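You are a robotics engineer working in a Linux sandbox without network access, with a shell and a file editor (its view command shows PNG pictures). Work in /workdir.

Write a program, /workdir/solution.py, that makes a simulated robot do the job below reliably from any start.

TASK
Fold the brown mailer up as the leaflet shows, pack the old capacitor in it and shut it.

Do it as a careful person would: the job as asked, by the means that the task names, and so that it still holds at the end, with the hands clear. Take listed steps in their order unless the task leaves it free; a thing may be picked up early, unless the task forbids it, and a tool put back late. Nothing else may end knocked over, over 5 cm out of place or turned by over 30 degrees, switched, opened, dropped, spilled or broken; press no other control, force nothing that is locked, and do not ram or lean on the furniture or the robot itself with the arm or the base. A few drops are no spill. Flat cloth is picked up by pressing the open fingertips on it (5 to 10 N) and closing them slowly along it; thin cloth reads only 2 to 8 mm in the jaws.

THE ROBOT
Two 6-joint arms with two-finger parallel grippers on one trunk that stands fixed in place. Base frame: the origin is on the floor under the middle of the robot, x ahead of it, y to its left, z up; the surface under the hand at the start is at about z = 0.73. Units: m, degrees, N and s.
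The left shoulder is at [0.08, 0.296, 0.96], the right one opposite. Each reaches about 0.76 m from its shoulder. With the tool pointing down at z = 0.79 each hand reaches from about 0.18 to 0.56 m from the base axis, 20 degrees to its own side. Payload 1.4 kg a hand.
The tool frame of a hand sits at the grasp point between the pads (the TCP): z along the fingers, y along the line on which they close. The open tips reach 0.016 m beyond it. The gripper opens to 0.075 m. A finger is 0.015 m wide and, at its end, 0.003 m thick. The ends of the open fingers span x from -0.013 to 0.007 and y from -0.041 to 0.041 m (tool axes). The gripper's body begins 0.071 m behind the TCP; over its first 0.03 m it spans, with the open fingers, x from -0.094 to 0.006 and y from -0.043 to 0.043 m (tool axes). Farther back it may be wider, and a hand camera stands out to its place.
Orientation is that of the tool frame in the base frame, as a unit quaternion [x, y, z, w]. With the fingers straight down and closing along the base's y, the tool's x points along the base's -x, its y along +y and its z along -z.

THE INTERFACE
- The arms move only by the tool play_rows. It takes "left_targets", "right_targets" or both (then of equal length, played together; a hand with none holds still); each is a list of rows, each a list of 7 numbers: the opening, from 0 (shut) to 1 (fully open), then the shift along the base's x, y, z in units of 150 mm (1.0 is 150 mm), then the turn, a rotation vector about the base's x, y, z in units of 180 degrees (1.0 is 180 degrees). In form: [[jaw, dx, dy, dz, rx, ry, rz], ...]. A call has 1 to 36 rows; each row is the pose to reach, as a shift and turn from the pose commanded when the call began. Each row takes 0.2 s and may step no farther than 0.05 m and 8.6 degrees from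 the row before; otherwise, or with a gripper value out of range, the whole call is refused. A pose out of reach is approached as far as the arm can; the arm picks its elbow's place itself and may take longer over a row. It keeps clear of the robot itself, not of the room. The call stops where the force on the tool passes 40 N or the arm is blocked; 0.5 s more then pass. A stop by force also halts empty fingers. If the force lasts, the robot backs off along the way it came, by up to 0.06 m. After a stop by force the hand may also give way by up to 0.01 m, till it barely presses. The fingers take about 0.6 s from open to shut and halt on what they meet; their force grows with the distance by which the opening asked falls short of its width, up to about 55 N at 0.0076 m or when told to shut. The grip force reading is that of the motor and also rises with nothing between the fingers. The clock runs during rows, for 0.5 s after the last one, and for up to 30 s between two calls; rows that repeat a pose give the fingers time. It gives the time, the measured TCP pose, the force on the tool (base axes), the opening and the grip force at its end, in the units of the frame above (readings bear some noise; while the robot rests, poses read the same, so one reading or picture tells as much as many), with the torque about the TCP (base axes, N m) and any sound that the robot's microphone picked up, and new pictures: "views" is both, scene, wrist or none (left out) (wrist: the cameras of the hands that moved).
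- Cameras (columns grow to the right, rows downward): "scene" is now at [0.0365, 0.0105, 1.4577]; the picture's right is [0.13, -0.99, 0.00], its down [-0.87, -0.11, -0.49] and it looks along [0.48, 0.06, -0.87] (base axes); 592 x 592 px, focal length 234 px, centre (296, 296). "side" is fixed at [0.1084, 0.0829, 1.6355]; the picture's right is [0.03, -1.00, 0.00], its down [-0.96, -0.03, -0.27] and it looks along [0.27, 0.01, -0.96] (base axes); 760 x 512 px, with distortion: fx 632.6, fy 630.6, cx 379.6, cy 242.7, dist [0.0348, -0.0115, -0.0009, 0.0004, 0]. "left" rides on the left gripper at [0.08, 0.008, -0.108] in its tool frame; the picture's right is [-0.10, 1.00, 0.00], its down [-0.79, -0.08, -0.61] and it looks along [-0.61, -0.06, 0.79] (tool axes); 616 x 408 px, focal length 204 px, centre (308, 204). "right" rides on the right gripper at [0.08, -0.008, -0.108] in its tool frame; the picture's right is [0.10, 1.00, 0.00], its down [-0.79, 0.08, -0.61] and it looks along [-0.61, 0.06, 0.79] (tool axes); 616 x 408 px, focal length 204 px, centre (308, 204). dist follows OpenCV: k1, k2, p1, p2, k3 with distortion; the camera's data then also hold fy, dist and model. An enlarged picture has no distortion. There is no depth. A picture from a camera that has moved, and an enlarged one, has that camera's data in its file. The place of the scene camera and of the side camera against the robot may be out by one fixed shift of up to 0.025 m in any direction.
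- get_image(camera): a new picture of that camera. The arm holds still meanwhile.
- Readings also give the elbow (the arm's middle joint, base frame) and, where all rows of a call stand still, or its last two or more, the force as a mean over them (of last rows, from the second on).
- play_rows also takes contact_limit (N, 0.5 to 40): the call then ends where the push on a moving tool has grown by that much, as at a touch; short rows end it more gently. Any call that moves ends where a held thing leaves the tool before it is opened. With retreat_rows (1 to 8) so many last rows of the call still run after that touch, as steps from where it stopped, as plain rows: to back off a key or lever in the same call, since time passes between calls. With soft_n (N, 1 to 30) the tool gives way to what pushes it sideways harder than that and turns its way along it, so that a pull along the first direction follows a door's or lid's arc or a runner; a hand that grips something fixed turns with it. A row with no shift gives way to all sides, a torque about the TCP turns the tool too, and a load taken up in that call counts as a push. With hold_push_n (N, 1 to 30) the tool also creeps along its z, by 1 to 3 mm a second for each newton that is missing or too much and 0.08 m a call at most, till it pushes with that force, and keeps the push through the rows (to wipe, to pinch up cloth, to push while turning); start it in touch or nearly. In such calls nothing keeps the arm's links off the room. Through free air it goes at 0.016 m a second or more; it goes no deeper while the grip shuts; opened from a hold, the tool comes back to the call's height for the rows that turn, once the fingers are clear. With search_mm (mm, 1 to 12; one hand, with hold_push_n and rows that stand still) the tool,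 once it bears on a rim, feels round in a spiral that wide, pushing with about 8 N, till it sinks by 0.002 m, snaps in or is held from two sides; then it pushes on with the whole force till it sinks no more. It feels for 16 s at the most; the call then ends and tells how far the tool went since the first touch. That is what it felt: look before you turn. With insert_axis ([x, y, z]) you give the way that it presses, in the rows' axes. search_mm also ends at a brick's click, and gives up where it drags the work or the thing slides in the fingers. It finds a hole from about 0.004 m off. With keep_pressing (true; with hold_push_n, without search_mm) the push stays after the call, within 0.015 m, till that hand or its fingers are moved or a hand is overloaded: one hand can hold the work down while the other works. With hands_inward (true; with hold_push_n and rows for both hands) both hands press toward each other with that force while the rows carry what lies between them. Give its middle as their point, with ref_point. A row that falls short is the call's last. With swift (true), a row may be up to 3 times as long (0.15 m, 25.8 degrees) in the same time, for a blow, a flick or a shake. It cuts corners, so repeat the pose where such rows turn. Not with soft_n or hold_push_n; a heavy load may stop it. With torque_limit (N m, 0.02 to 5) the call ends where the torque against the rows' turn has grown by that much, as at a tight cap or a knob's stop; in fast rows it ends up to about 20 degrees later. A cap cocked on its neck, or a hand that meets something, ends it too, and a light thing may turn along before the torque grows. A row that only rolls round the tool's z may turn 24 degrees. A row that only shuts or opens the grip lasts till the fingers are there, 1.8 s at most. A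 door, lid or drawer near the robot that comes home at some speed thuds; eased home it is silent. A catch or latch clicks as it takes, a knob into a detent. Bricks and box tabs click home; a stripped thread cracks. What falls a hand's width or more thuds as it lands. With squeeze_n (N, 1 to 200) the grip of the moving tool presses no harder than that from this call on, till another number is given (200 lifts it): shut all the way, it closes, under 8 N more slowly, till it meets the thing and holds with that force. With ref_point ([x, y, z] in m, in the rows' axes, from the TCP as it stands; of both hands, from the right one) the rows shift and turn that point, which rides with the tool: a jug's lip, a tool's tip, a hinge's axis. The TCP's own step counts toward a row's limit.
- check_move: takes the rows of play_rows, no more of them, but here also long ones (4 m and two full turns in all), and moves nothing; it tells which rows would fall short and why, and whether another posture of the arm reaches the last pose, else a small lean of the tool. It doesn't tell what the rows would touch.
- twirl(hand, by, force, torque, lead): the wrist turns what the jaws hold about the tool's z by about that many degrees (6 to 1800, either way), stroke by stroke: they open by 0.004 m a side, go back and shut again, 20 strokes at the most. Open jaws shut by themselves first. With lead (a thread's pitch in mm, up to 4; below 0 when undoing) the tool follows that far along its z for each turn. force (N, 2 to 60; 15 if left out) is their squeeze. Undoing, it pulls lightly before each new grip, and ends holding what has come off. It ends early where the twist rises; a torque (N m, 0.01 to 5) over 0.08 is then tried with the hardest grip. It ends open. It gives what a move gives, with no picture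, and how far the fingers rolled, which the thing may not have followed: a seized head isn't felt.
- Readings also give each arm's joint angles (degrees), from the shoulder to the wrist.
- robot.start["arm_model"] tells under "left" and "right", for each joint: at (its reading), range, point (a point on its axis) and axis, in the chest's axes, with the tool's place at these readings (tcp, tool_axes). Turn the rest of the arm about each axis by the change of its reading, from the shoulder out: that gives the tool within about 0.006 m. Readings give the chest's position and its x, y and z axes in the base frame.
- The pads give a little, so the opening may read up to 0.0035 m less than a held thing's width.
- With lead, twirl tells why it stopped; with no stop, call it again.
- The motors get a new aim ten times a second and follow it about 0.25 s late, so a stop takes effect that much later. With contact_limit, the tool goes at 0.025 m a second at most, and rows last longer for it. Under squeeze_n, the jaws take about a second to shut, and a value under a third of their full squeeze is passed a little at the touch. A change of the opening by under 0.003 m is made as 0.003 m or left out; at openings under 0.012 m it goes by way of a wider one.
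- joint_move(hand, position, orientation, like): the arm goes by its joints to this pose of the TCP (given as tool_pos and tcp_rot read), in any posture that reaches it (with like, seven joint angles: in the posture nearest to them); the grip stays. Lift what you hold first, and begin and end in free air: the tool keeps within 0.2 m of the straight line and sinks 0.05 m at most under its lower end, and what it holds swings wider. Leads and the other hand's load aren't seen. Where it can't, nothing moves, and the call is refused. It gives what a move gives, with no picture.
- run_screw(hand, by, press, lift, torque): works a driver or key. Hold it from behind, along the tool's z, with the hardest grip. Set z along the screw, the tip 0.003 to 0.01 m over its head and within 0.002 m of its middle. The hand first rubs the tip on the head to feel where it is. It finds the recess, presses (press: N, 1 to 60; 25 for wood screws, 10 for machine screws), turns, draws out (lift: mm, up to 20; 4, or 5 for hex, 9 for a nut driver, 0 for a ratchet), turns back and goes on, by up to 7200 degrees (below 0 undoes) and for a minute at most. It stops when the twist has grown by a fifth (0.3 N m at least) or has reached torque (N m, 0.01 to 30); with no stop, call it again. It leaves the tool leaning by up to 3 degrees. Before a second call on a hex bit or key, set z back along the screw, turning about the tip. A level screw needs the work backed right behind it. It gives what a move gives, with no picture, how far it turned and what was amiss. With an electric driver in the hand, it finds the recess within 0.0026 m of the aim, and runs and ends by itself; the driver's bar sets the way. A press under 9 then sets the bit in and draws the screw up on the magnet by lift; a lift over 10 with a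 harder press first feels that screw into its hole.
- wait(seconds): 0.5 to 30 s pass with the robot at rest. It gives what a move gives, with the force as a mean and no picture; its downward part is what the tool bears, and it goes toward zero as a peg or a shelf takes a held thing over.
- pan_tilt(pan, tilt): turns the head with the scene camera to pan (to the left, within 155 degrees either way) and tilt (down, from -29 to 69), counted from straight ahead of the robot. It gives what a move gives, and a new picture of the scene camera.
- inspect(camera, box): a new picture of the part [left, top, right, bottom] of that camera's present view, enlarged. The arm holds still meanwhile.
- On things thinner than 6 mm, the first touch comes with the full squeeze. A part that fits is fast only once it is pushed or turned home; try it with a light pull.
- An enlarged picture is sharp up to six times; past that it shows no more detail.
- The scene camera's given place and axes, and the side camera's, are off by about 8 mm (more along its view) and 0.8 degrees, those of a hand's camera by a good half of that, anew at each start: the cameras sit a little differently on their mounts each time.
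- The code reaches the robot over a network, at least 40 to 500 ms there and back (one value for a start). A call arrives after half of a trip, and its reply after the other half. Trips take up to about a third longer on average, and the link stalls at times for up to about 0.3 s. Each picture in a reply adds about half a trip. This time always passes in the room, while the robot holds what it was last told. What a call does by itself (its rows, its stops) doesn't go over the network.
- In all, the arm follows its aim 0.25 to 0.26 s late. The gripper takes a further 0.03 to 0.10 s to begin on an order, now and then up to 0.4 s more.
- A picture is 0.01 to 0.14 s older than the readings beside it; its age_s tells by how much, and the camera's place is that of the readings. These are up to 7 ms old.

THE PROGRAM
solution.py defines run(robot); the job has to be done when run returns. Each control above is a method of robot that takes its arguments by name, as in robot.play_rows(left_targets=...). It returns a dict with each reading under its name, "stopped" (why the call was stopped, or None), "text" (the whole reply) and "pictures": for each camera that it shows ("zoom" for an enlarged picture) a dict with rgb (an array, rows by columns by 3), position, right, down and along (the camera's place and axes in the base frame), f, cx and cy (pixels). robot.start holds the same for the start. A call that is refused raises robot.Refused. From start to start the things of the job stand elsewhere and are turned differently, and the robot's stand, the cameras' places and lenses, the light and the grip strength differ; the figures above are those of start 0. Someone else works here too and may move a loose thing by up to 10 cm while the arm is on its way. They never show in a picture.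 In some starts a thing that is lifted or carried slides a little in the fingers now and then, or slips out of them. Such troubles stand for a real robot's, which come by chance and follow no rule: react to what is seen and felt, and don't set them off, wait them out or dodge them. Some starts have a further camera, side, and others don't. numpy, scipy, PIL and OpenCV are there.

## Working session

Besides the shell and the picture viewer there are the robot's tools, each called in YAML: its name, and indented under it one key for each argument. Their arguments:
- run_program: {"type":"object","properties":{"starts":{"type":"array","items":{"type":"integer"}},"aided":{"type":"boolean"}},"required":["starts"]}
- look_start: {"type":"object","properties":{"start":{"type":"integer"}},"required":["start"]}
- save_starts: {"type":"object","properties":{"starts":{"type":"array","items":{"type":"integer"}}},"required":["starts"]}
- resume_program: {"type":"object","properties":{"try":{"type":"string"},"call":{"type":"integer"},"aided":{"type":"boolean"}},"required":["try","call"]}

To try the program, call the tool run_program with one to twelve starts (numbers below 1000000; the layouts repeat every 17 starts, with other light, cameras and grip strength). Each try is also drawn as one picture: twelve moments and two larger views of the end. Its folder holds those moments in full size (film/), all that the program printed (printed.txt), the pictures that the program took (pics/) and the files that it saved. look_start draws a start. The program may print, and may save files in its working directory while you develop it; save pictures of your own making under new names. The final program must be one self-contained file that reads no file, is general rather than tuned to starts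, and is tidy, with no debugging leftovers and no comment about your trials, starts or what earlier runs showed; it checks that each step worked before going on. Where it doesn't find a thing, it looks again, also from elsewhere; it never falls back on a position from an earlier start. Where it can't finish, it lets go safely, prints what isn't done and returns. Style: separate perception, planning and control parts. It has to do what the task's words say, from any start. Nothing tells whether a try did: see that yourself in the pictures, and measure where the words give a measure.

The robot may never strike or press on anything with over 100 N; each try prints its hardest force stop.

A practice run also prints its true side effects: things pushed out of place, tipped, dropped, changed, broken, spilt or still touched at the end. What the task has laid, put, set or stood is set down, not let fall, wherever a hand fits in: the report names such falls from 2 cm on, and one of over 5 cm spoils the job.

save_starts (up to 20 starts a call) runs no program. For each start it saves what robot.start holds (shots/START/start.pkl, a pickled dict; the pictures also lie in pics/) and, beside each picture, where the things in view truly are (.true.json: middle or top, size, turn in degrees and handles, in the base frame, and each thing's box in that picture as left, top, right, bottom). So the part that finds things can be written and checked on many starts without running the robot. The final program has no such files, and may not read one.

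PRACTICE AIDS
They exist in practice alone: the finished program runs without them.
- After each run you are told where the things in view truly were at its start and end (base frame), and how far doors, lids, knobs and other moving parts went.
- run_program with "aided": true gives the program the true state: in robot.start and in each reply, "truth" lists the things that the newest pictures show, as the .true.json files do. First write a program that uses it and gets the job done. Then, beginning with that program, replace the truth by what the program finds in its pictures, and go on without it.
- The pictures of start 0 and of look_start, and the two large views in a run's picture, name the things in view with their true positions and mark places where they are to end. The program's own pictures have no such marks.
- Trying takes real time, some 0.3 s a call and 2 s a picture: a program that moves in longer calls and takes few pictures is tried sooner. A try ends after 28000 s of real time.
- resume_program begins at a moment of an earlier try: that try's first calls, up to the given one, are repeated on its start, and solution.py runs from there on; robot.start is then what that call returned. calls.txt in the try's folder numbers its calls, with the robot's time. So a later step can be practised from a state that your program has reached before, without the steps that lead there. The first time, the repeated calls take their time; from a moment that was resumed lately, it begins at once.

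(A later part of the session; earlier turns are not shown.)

```bash
cd /workdir; cat dev/core.py dev/box.py
```

```text
import copy, re
from collections import Counter
from itertools import permutations, product
import numpy as np, cv2
from scipy.optimize import least_squares
from scipy.spatial import cKDTree
from scipy.spatial.transform import Rotation
HANDS = ('left', 'right')
X, Y, UP = np.eye(3)
DOWN = np.diag([-1., 1, -1])
OPEN = 75.
def vec(*a): return np.array(a, float)
def sind(a): return np.sin(np.radians(a))
def cosd(a): return np.cos(np.radians(a))
def norm(v): return float(np.linalg.norm(v))
def spin(a, t):
    x, y, z = a; c, s = np.cos(t), np.sin(t); C = 1 - c
    return np.array([[c+x*x*C, x*y*C-z*s, x*z*C+y*s], [x*y*C+z*s, c+y*y*C, y*z*C-x*s], [x*z*C-y*s, y*z*C+x*s, c+z*z*C]])
def expm(v):
    t = norm(v); return np.eye(3) if t < 1e-12 else spin(np.asarray(v) / t, t)
def logm(R):
    v = vec(R[2, 1]-R[1, 2], R[0, 2]-R[2, 0], R[1, 0]-R[0, 1]) / 2; s = norm(v); c = (np.trace(R) - 1) / 2
    if s < 1e-4 and c < 0: return Rotation.from_matrix(R).as_rotvec()
    return v if s < 1e-9 else v / s * np.arctan2(s, c)
def Rx(d): return spin(X, np.radians(d))
def Ry(d): return spin(Y, np.radians(d))
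def Rz(d): return spin(UP, np.radians(d))
def cross(a, b):
    return np.stack([a[..., 1]*b[..., 2]-a[..., 2]*b[..., 1], a[..., 2]*b[..., 0]-a[..., 0]*b[..., 2], a[..., 0]*b[..., 1]-a[..., 1]*b[..., 0]], -1)
def wrap(a): return (a + 180) % 360 - 180
def camera_of(pic): return np.array(pic['position']) * 1000, np.array([pic['right'], pic['down'], pic['along']]).T
class Failed(Exception): pass
def need(ok, what):
    if not ok: raise Failed(what)
class Chain:
    USED = [0, 1, 3, 4, 5, 6]
    def __init__(s, start, h):
        m = start['arm_model'][h]; U = s.USED
        o = vec(0, 0, round(start['chest position'][2], 3))
        s.at = np.radians(m['at'])[U]; s.lim = np.radians(m['range'])[U]
        s.pt = (np.array(m['point'])[U] + o) * 1000; s.ax = np.array(m['axis'])[U]; s.ax /= np.linalg.norm(s.ax, axis=1)[:, None]
        s.tcp = (np.array(m['tcp']) + o) * 1000
        u, _, vt = np.linalg.svd(np.array(m['tool_axes']).T); s.R = u @ vt
    def moved(s, shift, tilt):
        K = copy.copy(s); Q = expm(tilt); foot = s.pt[0]
        K.pt = foot + shift + (s.pt - foot) @ Q.T; K.tcp = foot + shift + Q @ (s.tcp - foot); K.ax = s.ax @ Q.T; K.R = Q @ s.R; return K
    def links(s, q):
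        R = np.eye(3); t = np.zeros(3); P = []; A = []
        for i in range(6):
            P.append(R @ s.pt[i] + t); A.append(R @ s.ax[i])
            Ri = spin(s.ax[i], q[i] - s.at[i]); t = t + R @ (s.pt[i] - Ri @ s.pt[i]); R = R @ Ri
        return R @ s.tcp + t, R @ s.R, np.array(P), np.array(A)
    def fk(s, q): return s.links(q)[:2]
    def fk_many(s, Q):
        R = np.eye(3); t = np.zeros((3, 1))
        for i in range(6):
            Ri = Rotation.from_rotvec((Q[:, i:i + 1] - s.at[i]) * s.ax[i]).as_matrix(); t = t + R @ (s.pt[i] - Ri @ s.pt[i])[..., None]; R = R @ Ri
        return R @ s.tcp + t[..., 0], R @ s.R
    def ik(s, p, R, q, it=40, clip=True):
        q = np.array(q, float)
        for _ in range(it):
            p1, R1, P, A = s.links(q); e = np.r_[p - p1, 200 * logm(R @ R1.T)]
            if norm(e) < 0.02: break
            J = np.vstack([cross(A, p1 - P).T, 200 * A.T])
            d = np.linalg.solve(J.T @ J + 10 * np.eye(6), J.T @ e)
            q = q + d * min(1, 0.5 / np.abs(d).max())
            if clip: q = np.clip(q, s.lim[:, 0], s.lim[:, 1])
        return q, norm(e)
class Key:
    """p: where the tool point `at` (x, side, z) is to be; side -1/+1 is a finger's inner face, 0 the middle"""
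    def __init__(s, p=None, R=None, w=None, F=None, at=None, M=None, bite=0.):
        s.p = None if p is None else np.asarray(p, float); s.R = R; s.w = w; s.F = None if F is None else np.asarray(F, float); s.at = at
        s.M = None if M is None else np.asarray(M, float); s.bite = bite
    def offset(s, at=None):
        x, side, z = at or s.at; return vec(x, side * s.w / 2, z)
    def tcp(s): return s.p - s.R @ s.offset()
    def point(s, at): return s.tcp() + s.R @ s.offset(at)
TIP = (0, 0, 16)
ZERO = np.zeros(3)
def fill(start, keys, step=25, turn=6):
    out = []; a = start
    for k in keys:
        at = k.at or a.at; p0 = a.point(at)
        b = Key(p0 if k.p is None else k.p, a.R if k.R is None else k.R, a.w if k.w is None else k.w, a.F if k.F is None else k.F, at, a.M if k.M is None else k.M, k.bite)
        v = logm(b.R @ a.R.T)
        n = int(np.ceil(max(1, norm(b.p - p0) / step, np.degrees(norm(v)) / turn, norm(b.F - a.F) / 4, abs(b.w - a.w) / (step * 2)) - 1e-6))
        for t in np.arange(1, n + 1) / n:
            out.append(Key(p0 + (b.p - p0) * t, expm(v * t) @ a.R, a.w + (b.w - a.w) * t, a.F + (b.F - a.F) * t, at, a.M + (b.M - a.M) * t, b.bite))
        a = b
    return out
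class Arm:
    KP = vec(80, 80, 80, 10, 10, 10); FLEX = np.radians([.08, .08, .08, .65, .65, .65]); BIAS = np.radians([0, -.12, 0, 0, 0, 0])
    PLAY = np.radians([.17, 0, 0, 0, 0, 0])
    def __init__(s, start, h):
        s.h = h; s.drawn = Chain(start, h); s.adrift = False; s.read(start); s.jaw = min(OPEN, s.opening)
        p, R = s.drawn.fk(s.q); pos, axes = camera_of(start['pictures'][h]); s.mount = (pos - p) @ R, R.T @ axes
        s.correct(np.zeros(17)); s.reach = Reach(s); s.resync()
    def correct(s, errors):
        """take on the errors of the joints' zeros (6), the foot's place (3) and tilt (2), the camera's place (3) and turn (3)"""
        s.off = np.radians(errors[:6]); s.K = s.drawn.moved(errors[6:9], np.radians([*errors[9:11], 0]))
        s.eye = s.mount[0] + errors[11:14]; s.eye_axes = expm(np.radians(errors[14:])) @ s.mount[1]
    def read(s, r):
        h = s.h
        s.q = s.drawn.ik(np.array(r[h + '_tool_pos']) * 1000, Rotation.from_quat(r[h + '_tcp_rot']).as_matrix(), np.radians(r[h + '_joint angles'])[Chain.USED], it=3, clip=False)[0]
        s.opening = r[h + '_opening'] * 1000
    def joints_of(s, pic):
        """the joints' readings when a picture was taken, less their play"""
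        pos, axes = camera_of(pic); R = axes @ s.mount[1].T
        return s.drawn.ik(pos - R @ s.mount[0], R, s.q, clip=False)[0] - s.PLAY * s.slip
    def camera(s, q):
        p, R = s.K.fk(q + s.off); return p + R @ s.eye, R @ s.eye_axes
    def resync(s):
        s.qc = s.q.copy(); s.goal = s.q + s.off; s.slip = np.zeros(6); p, R = s.K.fk(s.goal); s.key = Key(p, R, s.jaw, ZERO, (0, 0, 0), ZERO)
    def inward(s, p):
        d = (s.K.pt[0] - p) * vec(1, 1, 0); return .7 * (d / norm(d) + UP)
    def lead(s, r):
        """how far the joints' aim lies ahead of them, told by the motors' force reading"""
        p, R, P, A = s.K.links(s.q)
        return -(cross(A, p - P) @ r[s.h + '_wrist_force'] / 1000 + A @ r[s.h + '_ft_torque']) / s.KP
    def torque(s): return s.KP * (s.qc - s.q - s.BIAS)
    def joints(s): return s.q + s.off - s.FLEX * s.torque() - s.PLAY * np.tanh(s.torque() / .2)
    def now(s):
        p, R = s.K.fk(s.joints()); return Key(p, R, s.opening, ZERO, (0, 0, 0), ZERO)
    def band(s, p):
        return np.radians([.3, .6 + 3e-3 * (np.hypot(*(p - s.K.pt[0])[:2]) - 330), .55, .45, .5, .5])
    def force(s, at=TIP):
        p, R, P, A = s.K.links(s.joints()); wt = 1 / (s.band(p) * s.KP)
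        return np.linalg.lstsq(cross(A, s.now().point(at) - P) / 1000 * wt[:, None], s.torque() * wt, rcond=None)[0]
    def commands(s, rows):
        out = []; q = s.goal; slip = s.slip
        for k in rows:
            q1, e = s.K.ik(k.tcp(), k.R, q, clip=False)
            dq = q1 - q; slip = slip + (np.sign(dq) - slip) * np.minimum(1, abs(dq) / np.radians(0.15)); q = q1
            p, R, P, A = s.K.links(q); tau = (cross(A, k.p - P) @ k.F + (0 if k.M is None else A @ k.M)) / 1000
            lead = s.band(p) * slip + tau / s.KP; qc = q - s.off + s.BIAS + lead + tau * s.FLEX + s.PLAY * np.tanh(lead * s.KP / .2)
            if e > 1 or (qc < s.K.lim[:, 0]).any() or (qc > s.K.lim[:, 1]).any(): raise Failed(f'the {s.h} hand cannot reach {k.p.round()}')
            out.append((qc, q, slip, k))
        return out
class Frame:
    def __init__(s, t=ZERO, yaw=0.): s.t = np.asarray(t, float); s.yaw = yaw; s.R = Rz(yaw)
    def out(s, p): return s.t + np.asarray(p, float) @ s.R.T
    def into(s, p): return (np.asarray(p, float) - s.t) @ s.R
    def inverse(s): return Frame(s.into(ZERO), -s.yaw)
    def key(s, k):
        f = lambda v: None if v is None else s.R @ v
        return Key(None if k.p is None else s.out(k.p), f(k.R), k.w, f(k.F), k.at, f(k.M), k.bite)
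class Bot:
    """the robot's two arms; keys are given in the mailer's frame f"""
    def __init__(s, robot):
        s.r = robot; s.last = {}; s.A = {h: Arm(robot.start, h) for h in HANDS}; s.f = Frame(); s.pics = {}; s.note(robot.start)
        s.angles = dict.fromkeys(CREASES, 0.); s.loose = set(); s.can = None; s.packed = False; s.room = Room(); s.lookouts = {}; s.head = s.stations = None; s.busy = 'right'
    def note(s, r):
        s.last = {**s.last, **r}; s.pics.update(r.get('pictures') or {})
        if 'left_joint angles' in r:
            for a in s.A.values(): a.read(r)
        return r
    def call(s, tool, **args):
        try: return s.note(getattr(s.r, tool)(**args))
        except s.r.Refused as why: raise Failed(f'{tool} was refused: {why}')
    def jm(s, h, p, R):
        """move by the joints, which also tells the arm's aim anew"""
        a = s.A[h]; q, _ = a.K.ik(np.asarray(p, float), R, a.goal); pc, Rc = a.drawn.fk(q - a.off)
        r = s.call('joint_move', hand=h, position=(pc / 1000).tolist(), orientation=Rotation.from_matrix(Rc).as_quat().tolist(), like=np.insert(np.degrees(q - a.off), 2, 0).tolist())
        a.adrift = False; a.qc = q - a.off; a.slip = np.tanh((a.qc - a.q) * a.KP / .2); a.goal = q; a.key = Key(p, R, a.jaw, ZERO, (0, 0, 0), ZERO)
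        if r['stopped']: a.resync(); raise Failed(r['stopped'])
    def send(s, C, **kw):
        n = max(map(len, C.values())); todo = [{h: v[min(i, len(v) - 1)] for h, v in C.items()} for i in range(n)]; heard = ''
        for _ in range(n + 20):
            if not todo: break
            prev = {h: s.A[h].qc for h in C}; batch = []
            while todo and len(batch) < 36:
                row = todo[0]; big = 0
                for h in C:
                    (p0, R0), (p1, R1) = s.A[h].drawn.fk(prev[h]), s.A[h].drawn.fk(row[h][0])
                    big = max(big, norm(p1 - p0) / 48, np.degrees(norm(logm(R1 @ R0.T))) / 8.3)
                if big > 1: row = {h: (prev[h] + (row[h][0] - prev[h]) / np.ceil(big * 1.1),) + row[h][1:] for h in C}
                else: todo.pop(0)
                batch.append(row); prev = {h: row[h][0] for h in C}
            args = {}
            for h in C:
                a = s.A[h]; p0, R0 = a.drawn.fk(a.qc); args[h + '_targets'] = rows = []
                for row in batch:
                    p, R = a.drawn.fk(row[h][0]); k = row[h][3]
                    rows.append([float(np.clip((k.w - k.bite) / OPEN, 0, 1))] + np.r_[(p - p0) / 150, logm(R @ R0.T) / np.pi].tolist())
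            r = s.call('play_rows', **args, **kw); heard += r['text']; done = len(batch)
            if r['stopped'] and (m := re.search(r'row (\d+)', r['stopped'])): done = int(m.group(1))
            for h in C:
                a = s.A[h]; a.qc, a.goal, a.slip, a.key = batch[done - 1][h]; a.jaw = a.key.w
            if r['stopped'] and 'left the tool' in r['stopped']:
                r = s.call('wait', seconds=.5); todo = batch[done - 1:] + todo
                for h in C: a = s.A[h]; a.qc = a.q + a.lead(r); a.adrift = True
            elif r['stopped'] or 'out of reach' in r['text']:
                for h in C: s.A[h].resync(); s.A[h].adrift = True
                raise Failed(r['stopped'] or 'a hand fell short of its aim')
        return heard
    def settle(s, h, tol=1.2, tries=2, gain=.9):
        """make up for what the arm falls short of its last key"""
        a = s.A[h]
        for _ in range(tries):
            if norm(a.now().point(a.key.at) - a.key.p) < tol: break
            step = gain * (a.goal - a.joints()); s.send({h: [(a.qc + step, a.goal, a.slip, a.key)] * 2})
    def plan(s, h, keys, step=25, turn=6): return s.A[h].commands(fill(s.A[h].key, [s.f.key(k) for k in keys], step, turn))
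    def go(s, h, *keys, step=25, turn=6, **kw): return s.send({h: s.plan(h, keys, step, turn)}, **kw)
    def tip(s, h, at=TIP): return s.f.into(s.A[h].now().point(at))
    def axes(s, h): return s.f.R.T @ s.A[h].now().R
def grip(head, lean=0., beta=0., flip=1):
    """jaws close along `head`; lean>0: the hand's top goes toward `head`; beta tilts it along the hinge"""
    return Rz(head) @ Ry(lean) @ Rx(beta) @ DOWN @ Rz(90 * flip)
TABLE = 730.
def mirrored(half): return half + [(-x, y) for x, y in half[::-1]]
def panel_table():
    """name -> (parent, point on the crease, direction from the crease into the panel, outline), all on the flat blank"""
    T = {'floor': (None, None, None, mirrored([(93.3, -54), (93.3, 54)])),
         'front': ('floor', (0, -54), (0, -1), mirrored([(0.1, -95), (5.5, -96.3), (9.3, -100), (10.6, -105.2), (90, -105.2), (90, -54)])),
         'back': ('floor', (0, 54), (0, 1), mirrored([(90, 54), (90, 105)])),
         'lid': ('back', (0, 105), (0, 1), mirrored([(82.5, 105), (82.5, 209.8)])),
         'tuck': ('lid', (0, 209.8), (0, 1), mirrored([(78, 209.8), (78, 233), (76.3, 241.4), (71.6, 248.6), (64.4, 253.3), (56, 255)]))}
    ear = [(90, 57.5), (136, 57.5), (140, 62), (140, 88), (115.5, 102.3), (90, 103.5)]
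    for s in (1, -1):
        for name, parent, x, pts in (
                ('front ear', 'front', 90, [(x, -y) for x, y in ear[::-1]]), ('back ear', 'back', 90, ear),
                ('outer', 'floor', 93.3, [(93.3, -55.5), (144.3, -55.5), (144.3, 55.5), (93.3, 55.5)]),
                ('top', ('outer', s), 144.3, [(144.3, -52), (151.2, -52), (151.2, 52), (144.3, 52)]),
                ('inner', ('top', s), 151.2, [(151.2, -52), (201, -49), (201, -38), (204, -37), (204, -20), (201, -19), (201, 19), (204, 20), (204, 37), (201, 38), (201, 49), (151.2, 52)]),
                ('wing', 'lid', 81.7, [(81.7, 108), (92, 110), (103.4, 119.1), (115.3, 134.7), (124.5, 152), (124.5, 188.7), (81.7, 203.9)])):
            T[name, s] = (parent, (s * x, 0), (s, 0), [(s * a, b) for a, b in pts][::s])
    return T
PANELS = panel_table()
CREASES = [n for n in PANELS if n != 'floor']
def placements(angles):
    """name -> (R, t) that takes a flat-blank point (z = 0 at mid-thickness) into the box frame"""
    out = {}
    for name, (parent, at, way, _) in PANELS.items():
        if parent is None: out[name] = (np.eye(3), vec(0, 0, 1.5)); continue
        R, t = out[parent]; c = vec(*at, 0); Q = spin(vec(way[1], -way[0], 0), np.radians(angles.get(name, 0)))
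        out[name] = (R @ Q, t + R @ (c - Q @ c))
    return out
def panel_cloud(outline, step=7):
    P = np.array(outline, float); pts = []
    for a, b in zip(P, np.roll(P, -1, 0)):
        n = int(np.ceil(norm(b - a) / step)); pts += [a + (b - a) * k / n for k in range(n)]
    lo, hi = P.min(0), P.max(0)
    pts += [(x, y) for x in np.arange(lo[0] + 6, hi[0], 12) for y in np.arange(lo[1] + 6, hi[1], 12) if cv2.pointPolygonTest(P.astype('f4'), (x, y), False) > 0]
    return np.c_[np.array(pts), np.zeros(len(pts))]
CLOUDS = {n: panel_cloud(v[3]) for n, v in PANELS.items()}
def box_cloud(angles, names=None):
    return np.vstack([CLOUDS[n] @ R.T + t for n, (R, t) in placements(angles).items() if names is None or n in names])
def hand_gap(P, w, tip=-100.):
    """rough distance from points in the tool frame to the hand; fingers count only behind z = -tip"""
    x, y, z = P[..., 0], abs(P[..., 1]), P[..., 2]; u = 16 - z
    thick = np.minimum(3 + np.maximum(0.13 * u, 3.5 + 0.43 * (u - 27)), 25)
    side = np.maximum(7 + 0.8 * u, 48 + 1.84 * (u - 51))
    finger = np.max([x - 6, (-x - side) * np.where(u > 51, .48, .78), -x - 94, w / 2 - y, y - w / 2 - thick, -u, u - 87, tip - u], 0)
    body = np.max([x - 6, -x - 94, y - 47, z + 71, -z - 103], 0)
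    motor = np.maximum(np.hypot(x + 44, y) - 36, np.maximum(z + 100, -z - 200))
    stalk = np.max([x - 90, -x, y - 14, z + 103, -z - 130], 0)
    camera = np.sqrt((x - 86) ** 2 + y ** 2 + (z + 116) ** 2) - 26
    return np.min([finger, body, motor, stalk, camera], 0)
def hand_balls():
    """(x, y, z, radius) that cover the hand behind the fingers"""
    B = [(x, y, -86, 17) for x in (-80, -44, -8) for y in (-33, 0, 33)] + [(-44, 0, z, 36) for z in (-125, -165)] + [(x, 0, -116, 14) for x in (15, 40, 60)] + [(86, 0, -116, 24)]
    return np.array(B + [(-8, 0, -15, 14), (-20, 0, -42, 26), (-65, 0, -62, 22)], float)
BALLS = hand_balls()
class Reach:
    """closed-form kinematics for many poses at once"""
    def __init__(s, arm):
        K = arm.drawn; P, q = K.pt, K.at; s.base = vec(*P[0][:2], P[1][2]) + arm.K.pt[0] - P[0]; s.lim = np.degrees(K.lim + arm.off[:, None])
        s.r0 = np.hypot(*(P[1] - P[0])[:2]); s.l1 = norm(P[2] - P[1]); s.l2 = norm(P[3] - P[2])
        W = P[4] + K.ax[4] * ((P[5] - P[4]) @ K.ax[4]); s.l3 = norm(W - P[3]); s.w = (W - K.tcp) @ K.R
        d = P[3] - P[2]; s.bend = q[1] + q[2] - np.arctan2(np.hypot(d[0], d[1]), d[2]); s.side = np.sign(K.ax[0][2])
    def solve(s, p, R):
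        W = p + R @ s.w; d = W - s.base; q1 = np.arctan2(d[:, 1], d[:, 0]); o = 0 * q1
        r = np.stack([np.cos(q1), np.sin(q1), o], 1); t = np.stack([-np.sin(q1), np.cos(q1), o], 1); z = R[:, :, 2]
        phi = np.arctan2((z * r).sum(1), z[:, 2]) % (2 * np.pi); q5 = np.arccos(np.clip((z * t).sum(1), -1, 1))
        e = r * np.sin(phi)[:, None] + UP * np.cos(phi)[:, None]; x0 = r * np.cos(phi)[:, None] - UP * np.sin(phi)[:, None]
        q6 = np.arctan2((R[:, :, 0] * cross(z, x0)).sum(1), (R[:, :, 0] * x0).sum(1))
        J4 = W - s.l3 * e; a = ((J4 - s.base) * r).sum(1) - s.r0; b = J4[:, 2] - s.base[2]; D = np.hypot(a, b)
        g = np.arccos(np.clip((D ** 2 - s.l1 ** 2 - s.l2 ** 2) / (2 * s.l1 * s.l2), -1, 1))
        q2 = np.arctan2(a, b) - np.arctan2(s.l2 * np.sin(g), s.l1 + s.l2 * np.cos(g)); q3 = g + s.bend
        q = np.degrees(np.stack([s.side * q1, q2, q3, phi - q2 - q3, np.pi / 2 + s.side * (q5 - np.pi / 2), s.side * q6], 1))
        margin = np.minimum(np.minimum(q - s.lim[:, 0], s.lim[:, 1] - q).min(1), (s.l1 + s.l2 - 12 - D) / 3)
        margin = np.minimum(margin, 68 - abs(q[:, 4] - 90))
        E = s.base + r * (s.r0 + s.l1 * np.sin(q2))[:, None] + UP * (s.l1 * np.cos(q2))[:, None]
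        n = r * -np.cos(phi)[:, None] + UP * np.sin(phi)[:, None]
        arm = np.stack([E + (J4 - E) * k for k in (0, .25, .5, .75, 1)] + [W + 45 * n], 1)
        hand = p[:, None] + BALLS[:, :3] @ R.transpose(0, 2, 1)
        upper = np.stack([s.base + (E - s.base) * k for k in (0, .25, .5)], 1)
        margin = np.minimum(margin, ((np.linalg.norm(hand[:, :, None] - upper[:, None], axis=-1).min(2) - BALLS[:, 3]).min(1) - 88) / 2)
        return q, margin, np.concatenate([hand, arm], 1)
    def jacobian(s, q, p, R, tip):
        """the tip's speed for each joint"""
        a = np.radians(q[:, 0]) * s.side; q2 = np.radians(q[:, 1:2]); phi = np.radians(q[:, 1:4].sum(1))[:, None]
        r = np.stack([np.cos(a), np.sin(a), 0 * a], 1); t = cross(UP, r); W = p + R @ s.w; S = s.base + s.r0 * r
        e = r * np.sin(phi) + UP * np.cos(phi); n = r * np.cos(phi) - UP * np.sin(phi)
        joints = [(s.base, s.side * UP), (S, t), (S + s.l1 * (r * np.sin(q2) + UP * np.cos(q2)), t), (W - s.l3 * e, t), (W, s.side * n), (W, s.side * R[:, :, 2])]
        return np.stack([cross(axis, tip - point) for point, axis in joints], 1)
RADII = np.r_[BALLS[:, 3], 50, 45, 45, 42, 42, 38]
def poses(keys, frame):
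    return frame.out(np.array([k.tcp() for k in keys])), frame.R @ np.array([k.R for k in keys])
def room_gap(room, C):
    """clearance of the arm's balls from the table, and from the robot's own platform and what stands about"""
    n = len(BALLS) - 3; table = (C[:, :n, 2] - RADII[:n]).min(1) - TABLE
    d = np.maximum(np.stack([C[..., 0] - 150, C[..., 2] - 895], -1), 0)
    return table, (np.minimum(np.linalg.norm(d, axis=-1), room.gap(C) + 15 + np.where(C[..., 1] > room.right, .3 * (C[..., 2] - TABLE), 0)) - RADII).min(1)
def arms_gap(A, B):
    return (np.linalg.norm(A[:, :, None] - B[:, None], axis=-1) - RADII[:, None] - RADII).min((1, 2))
```

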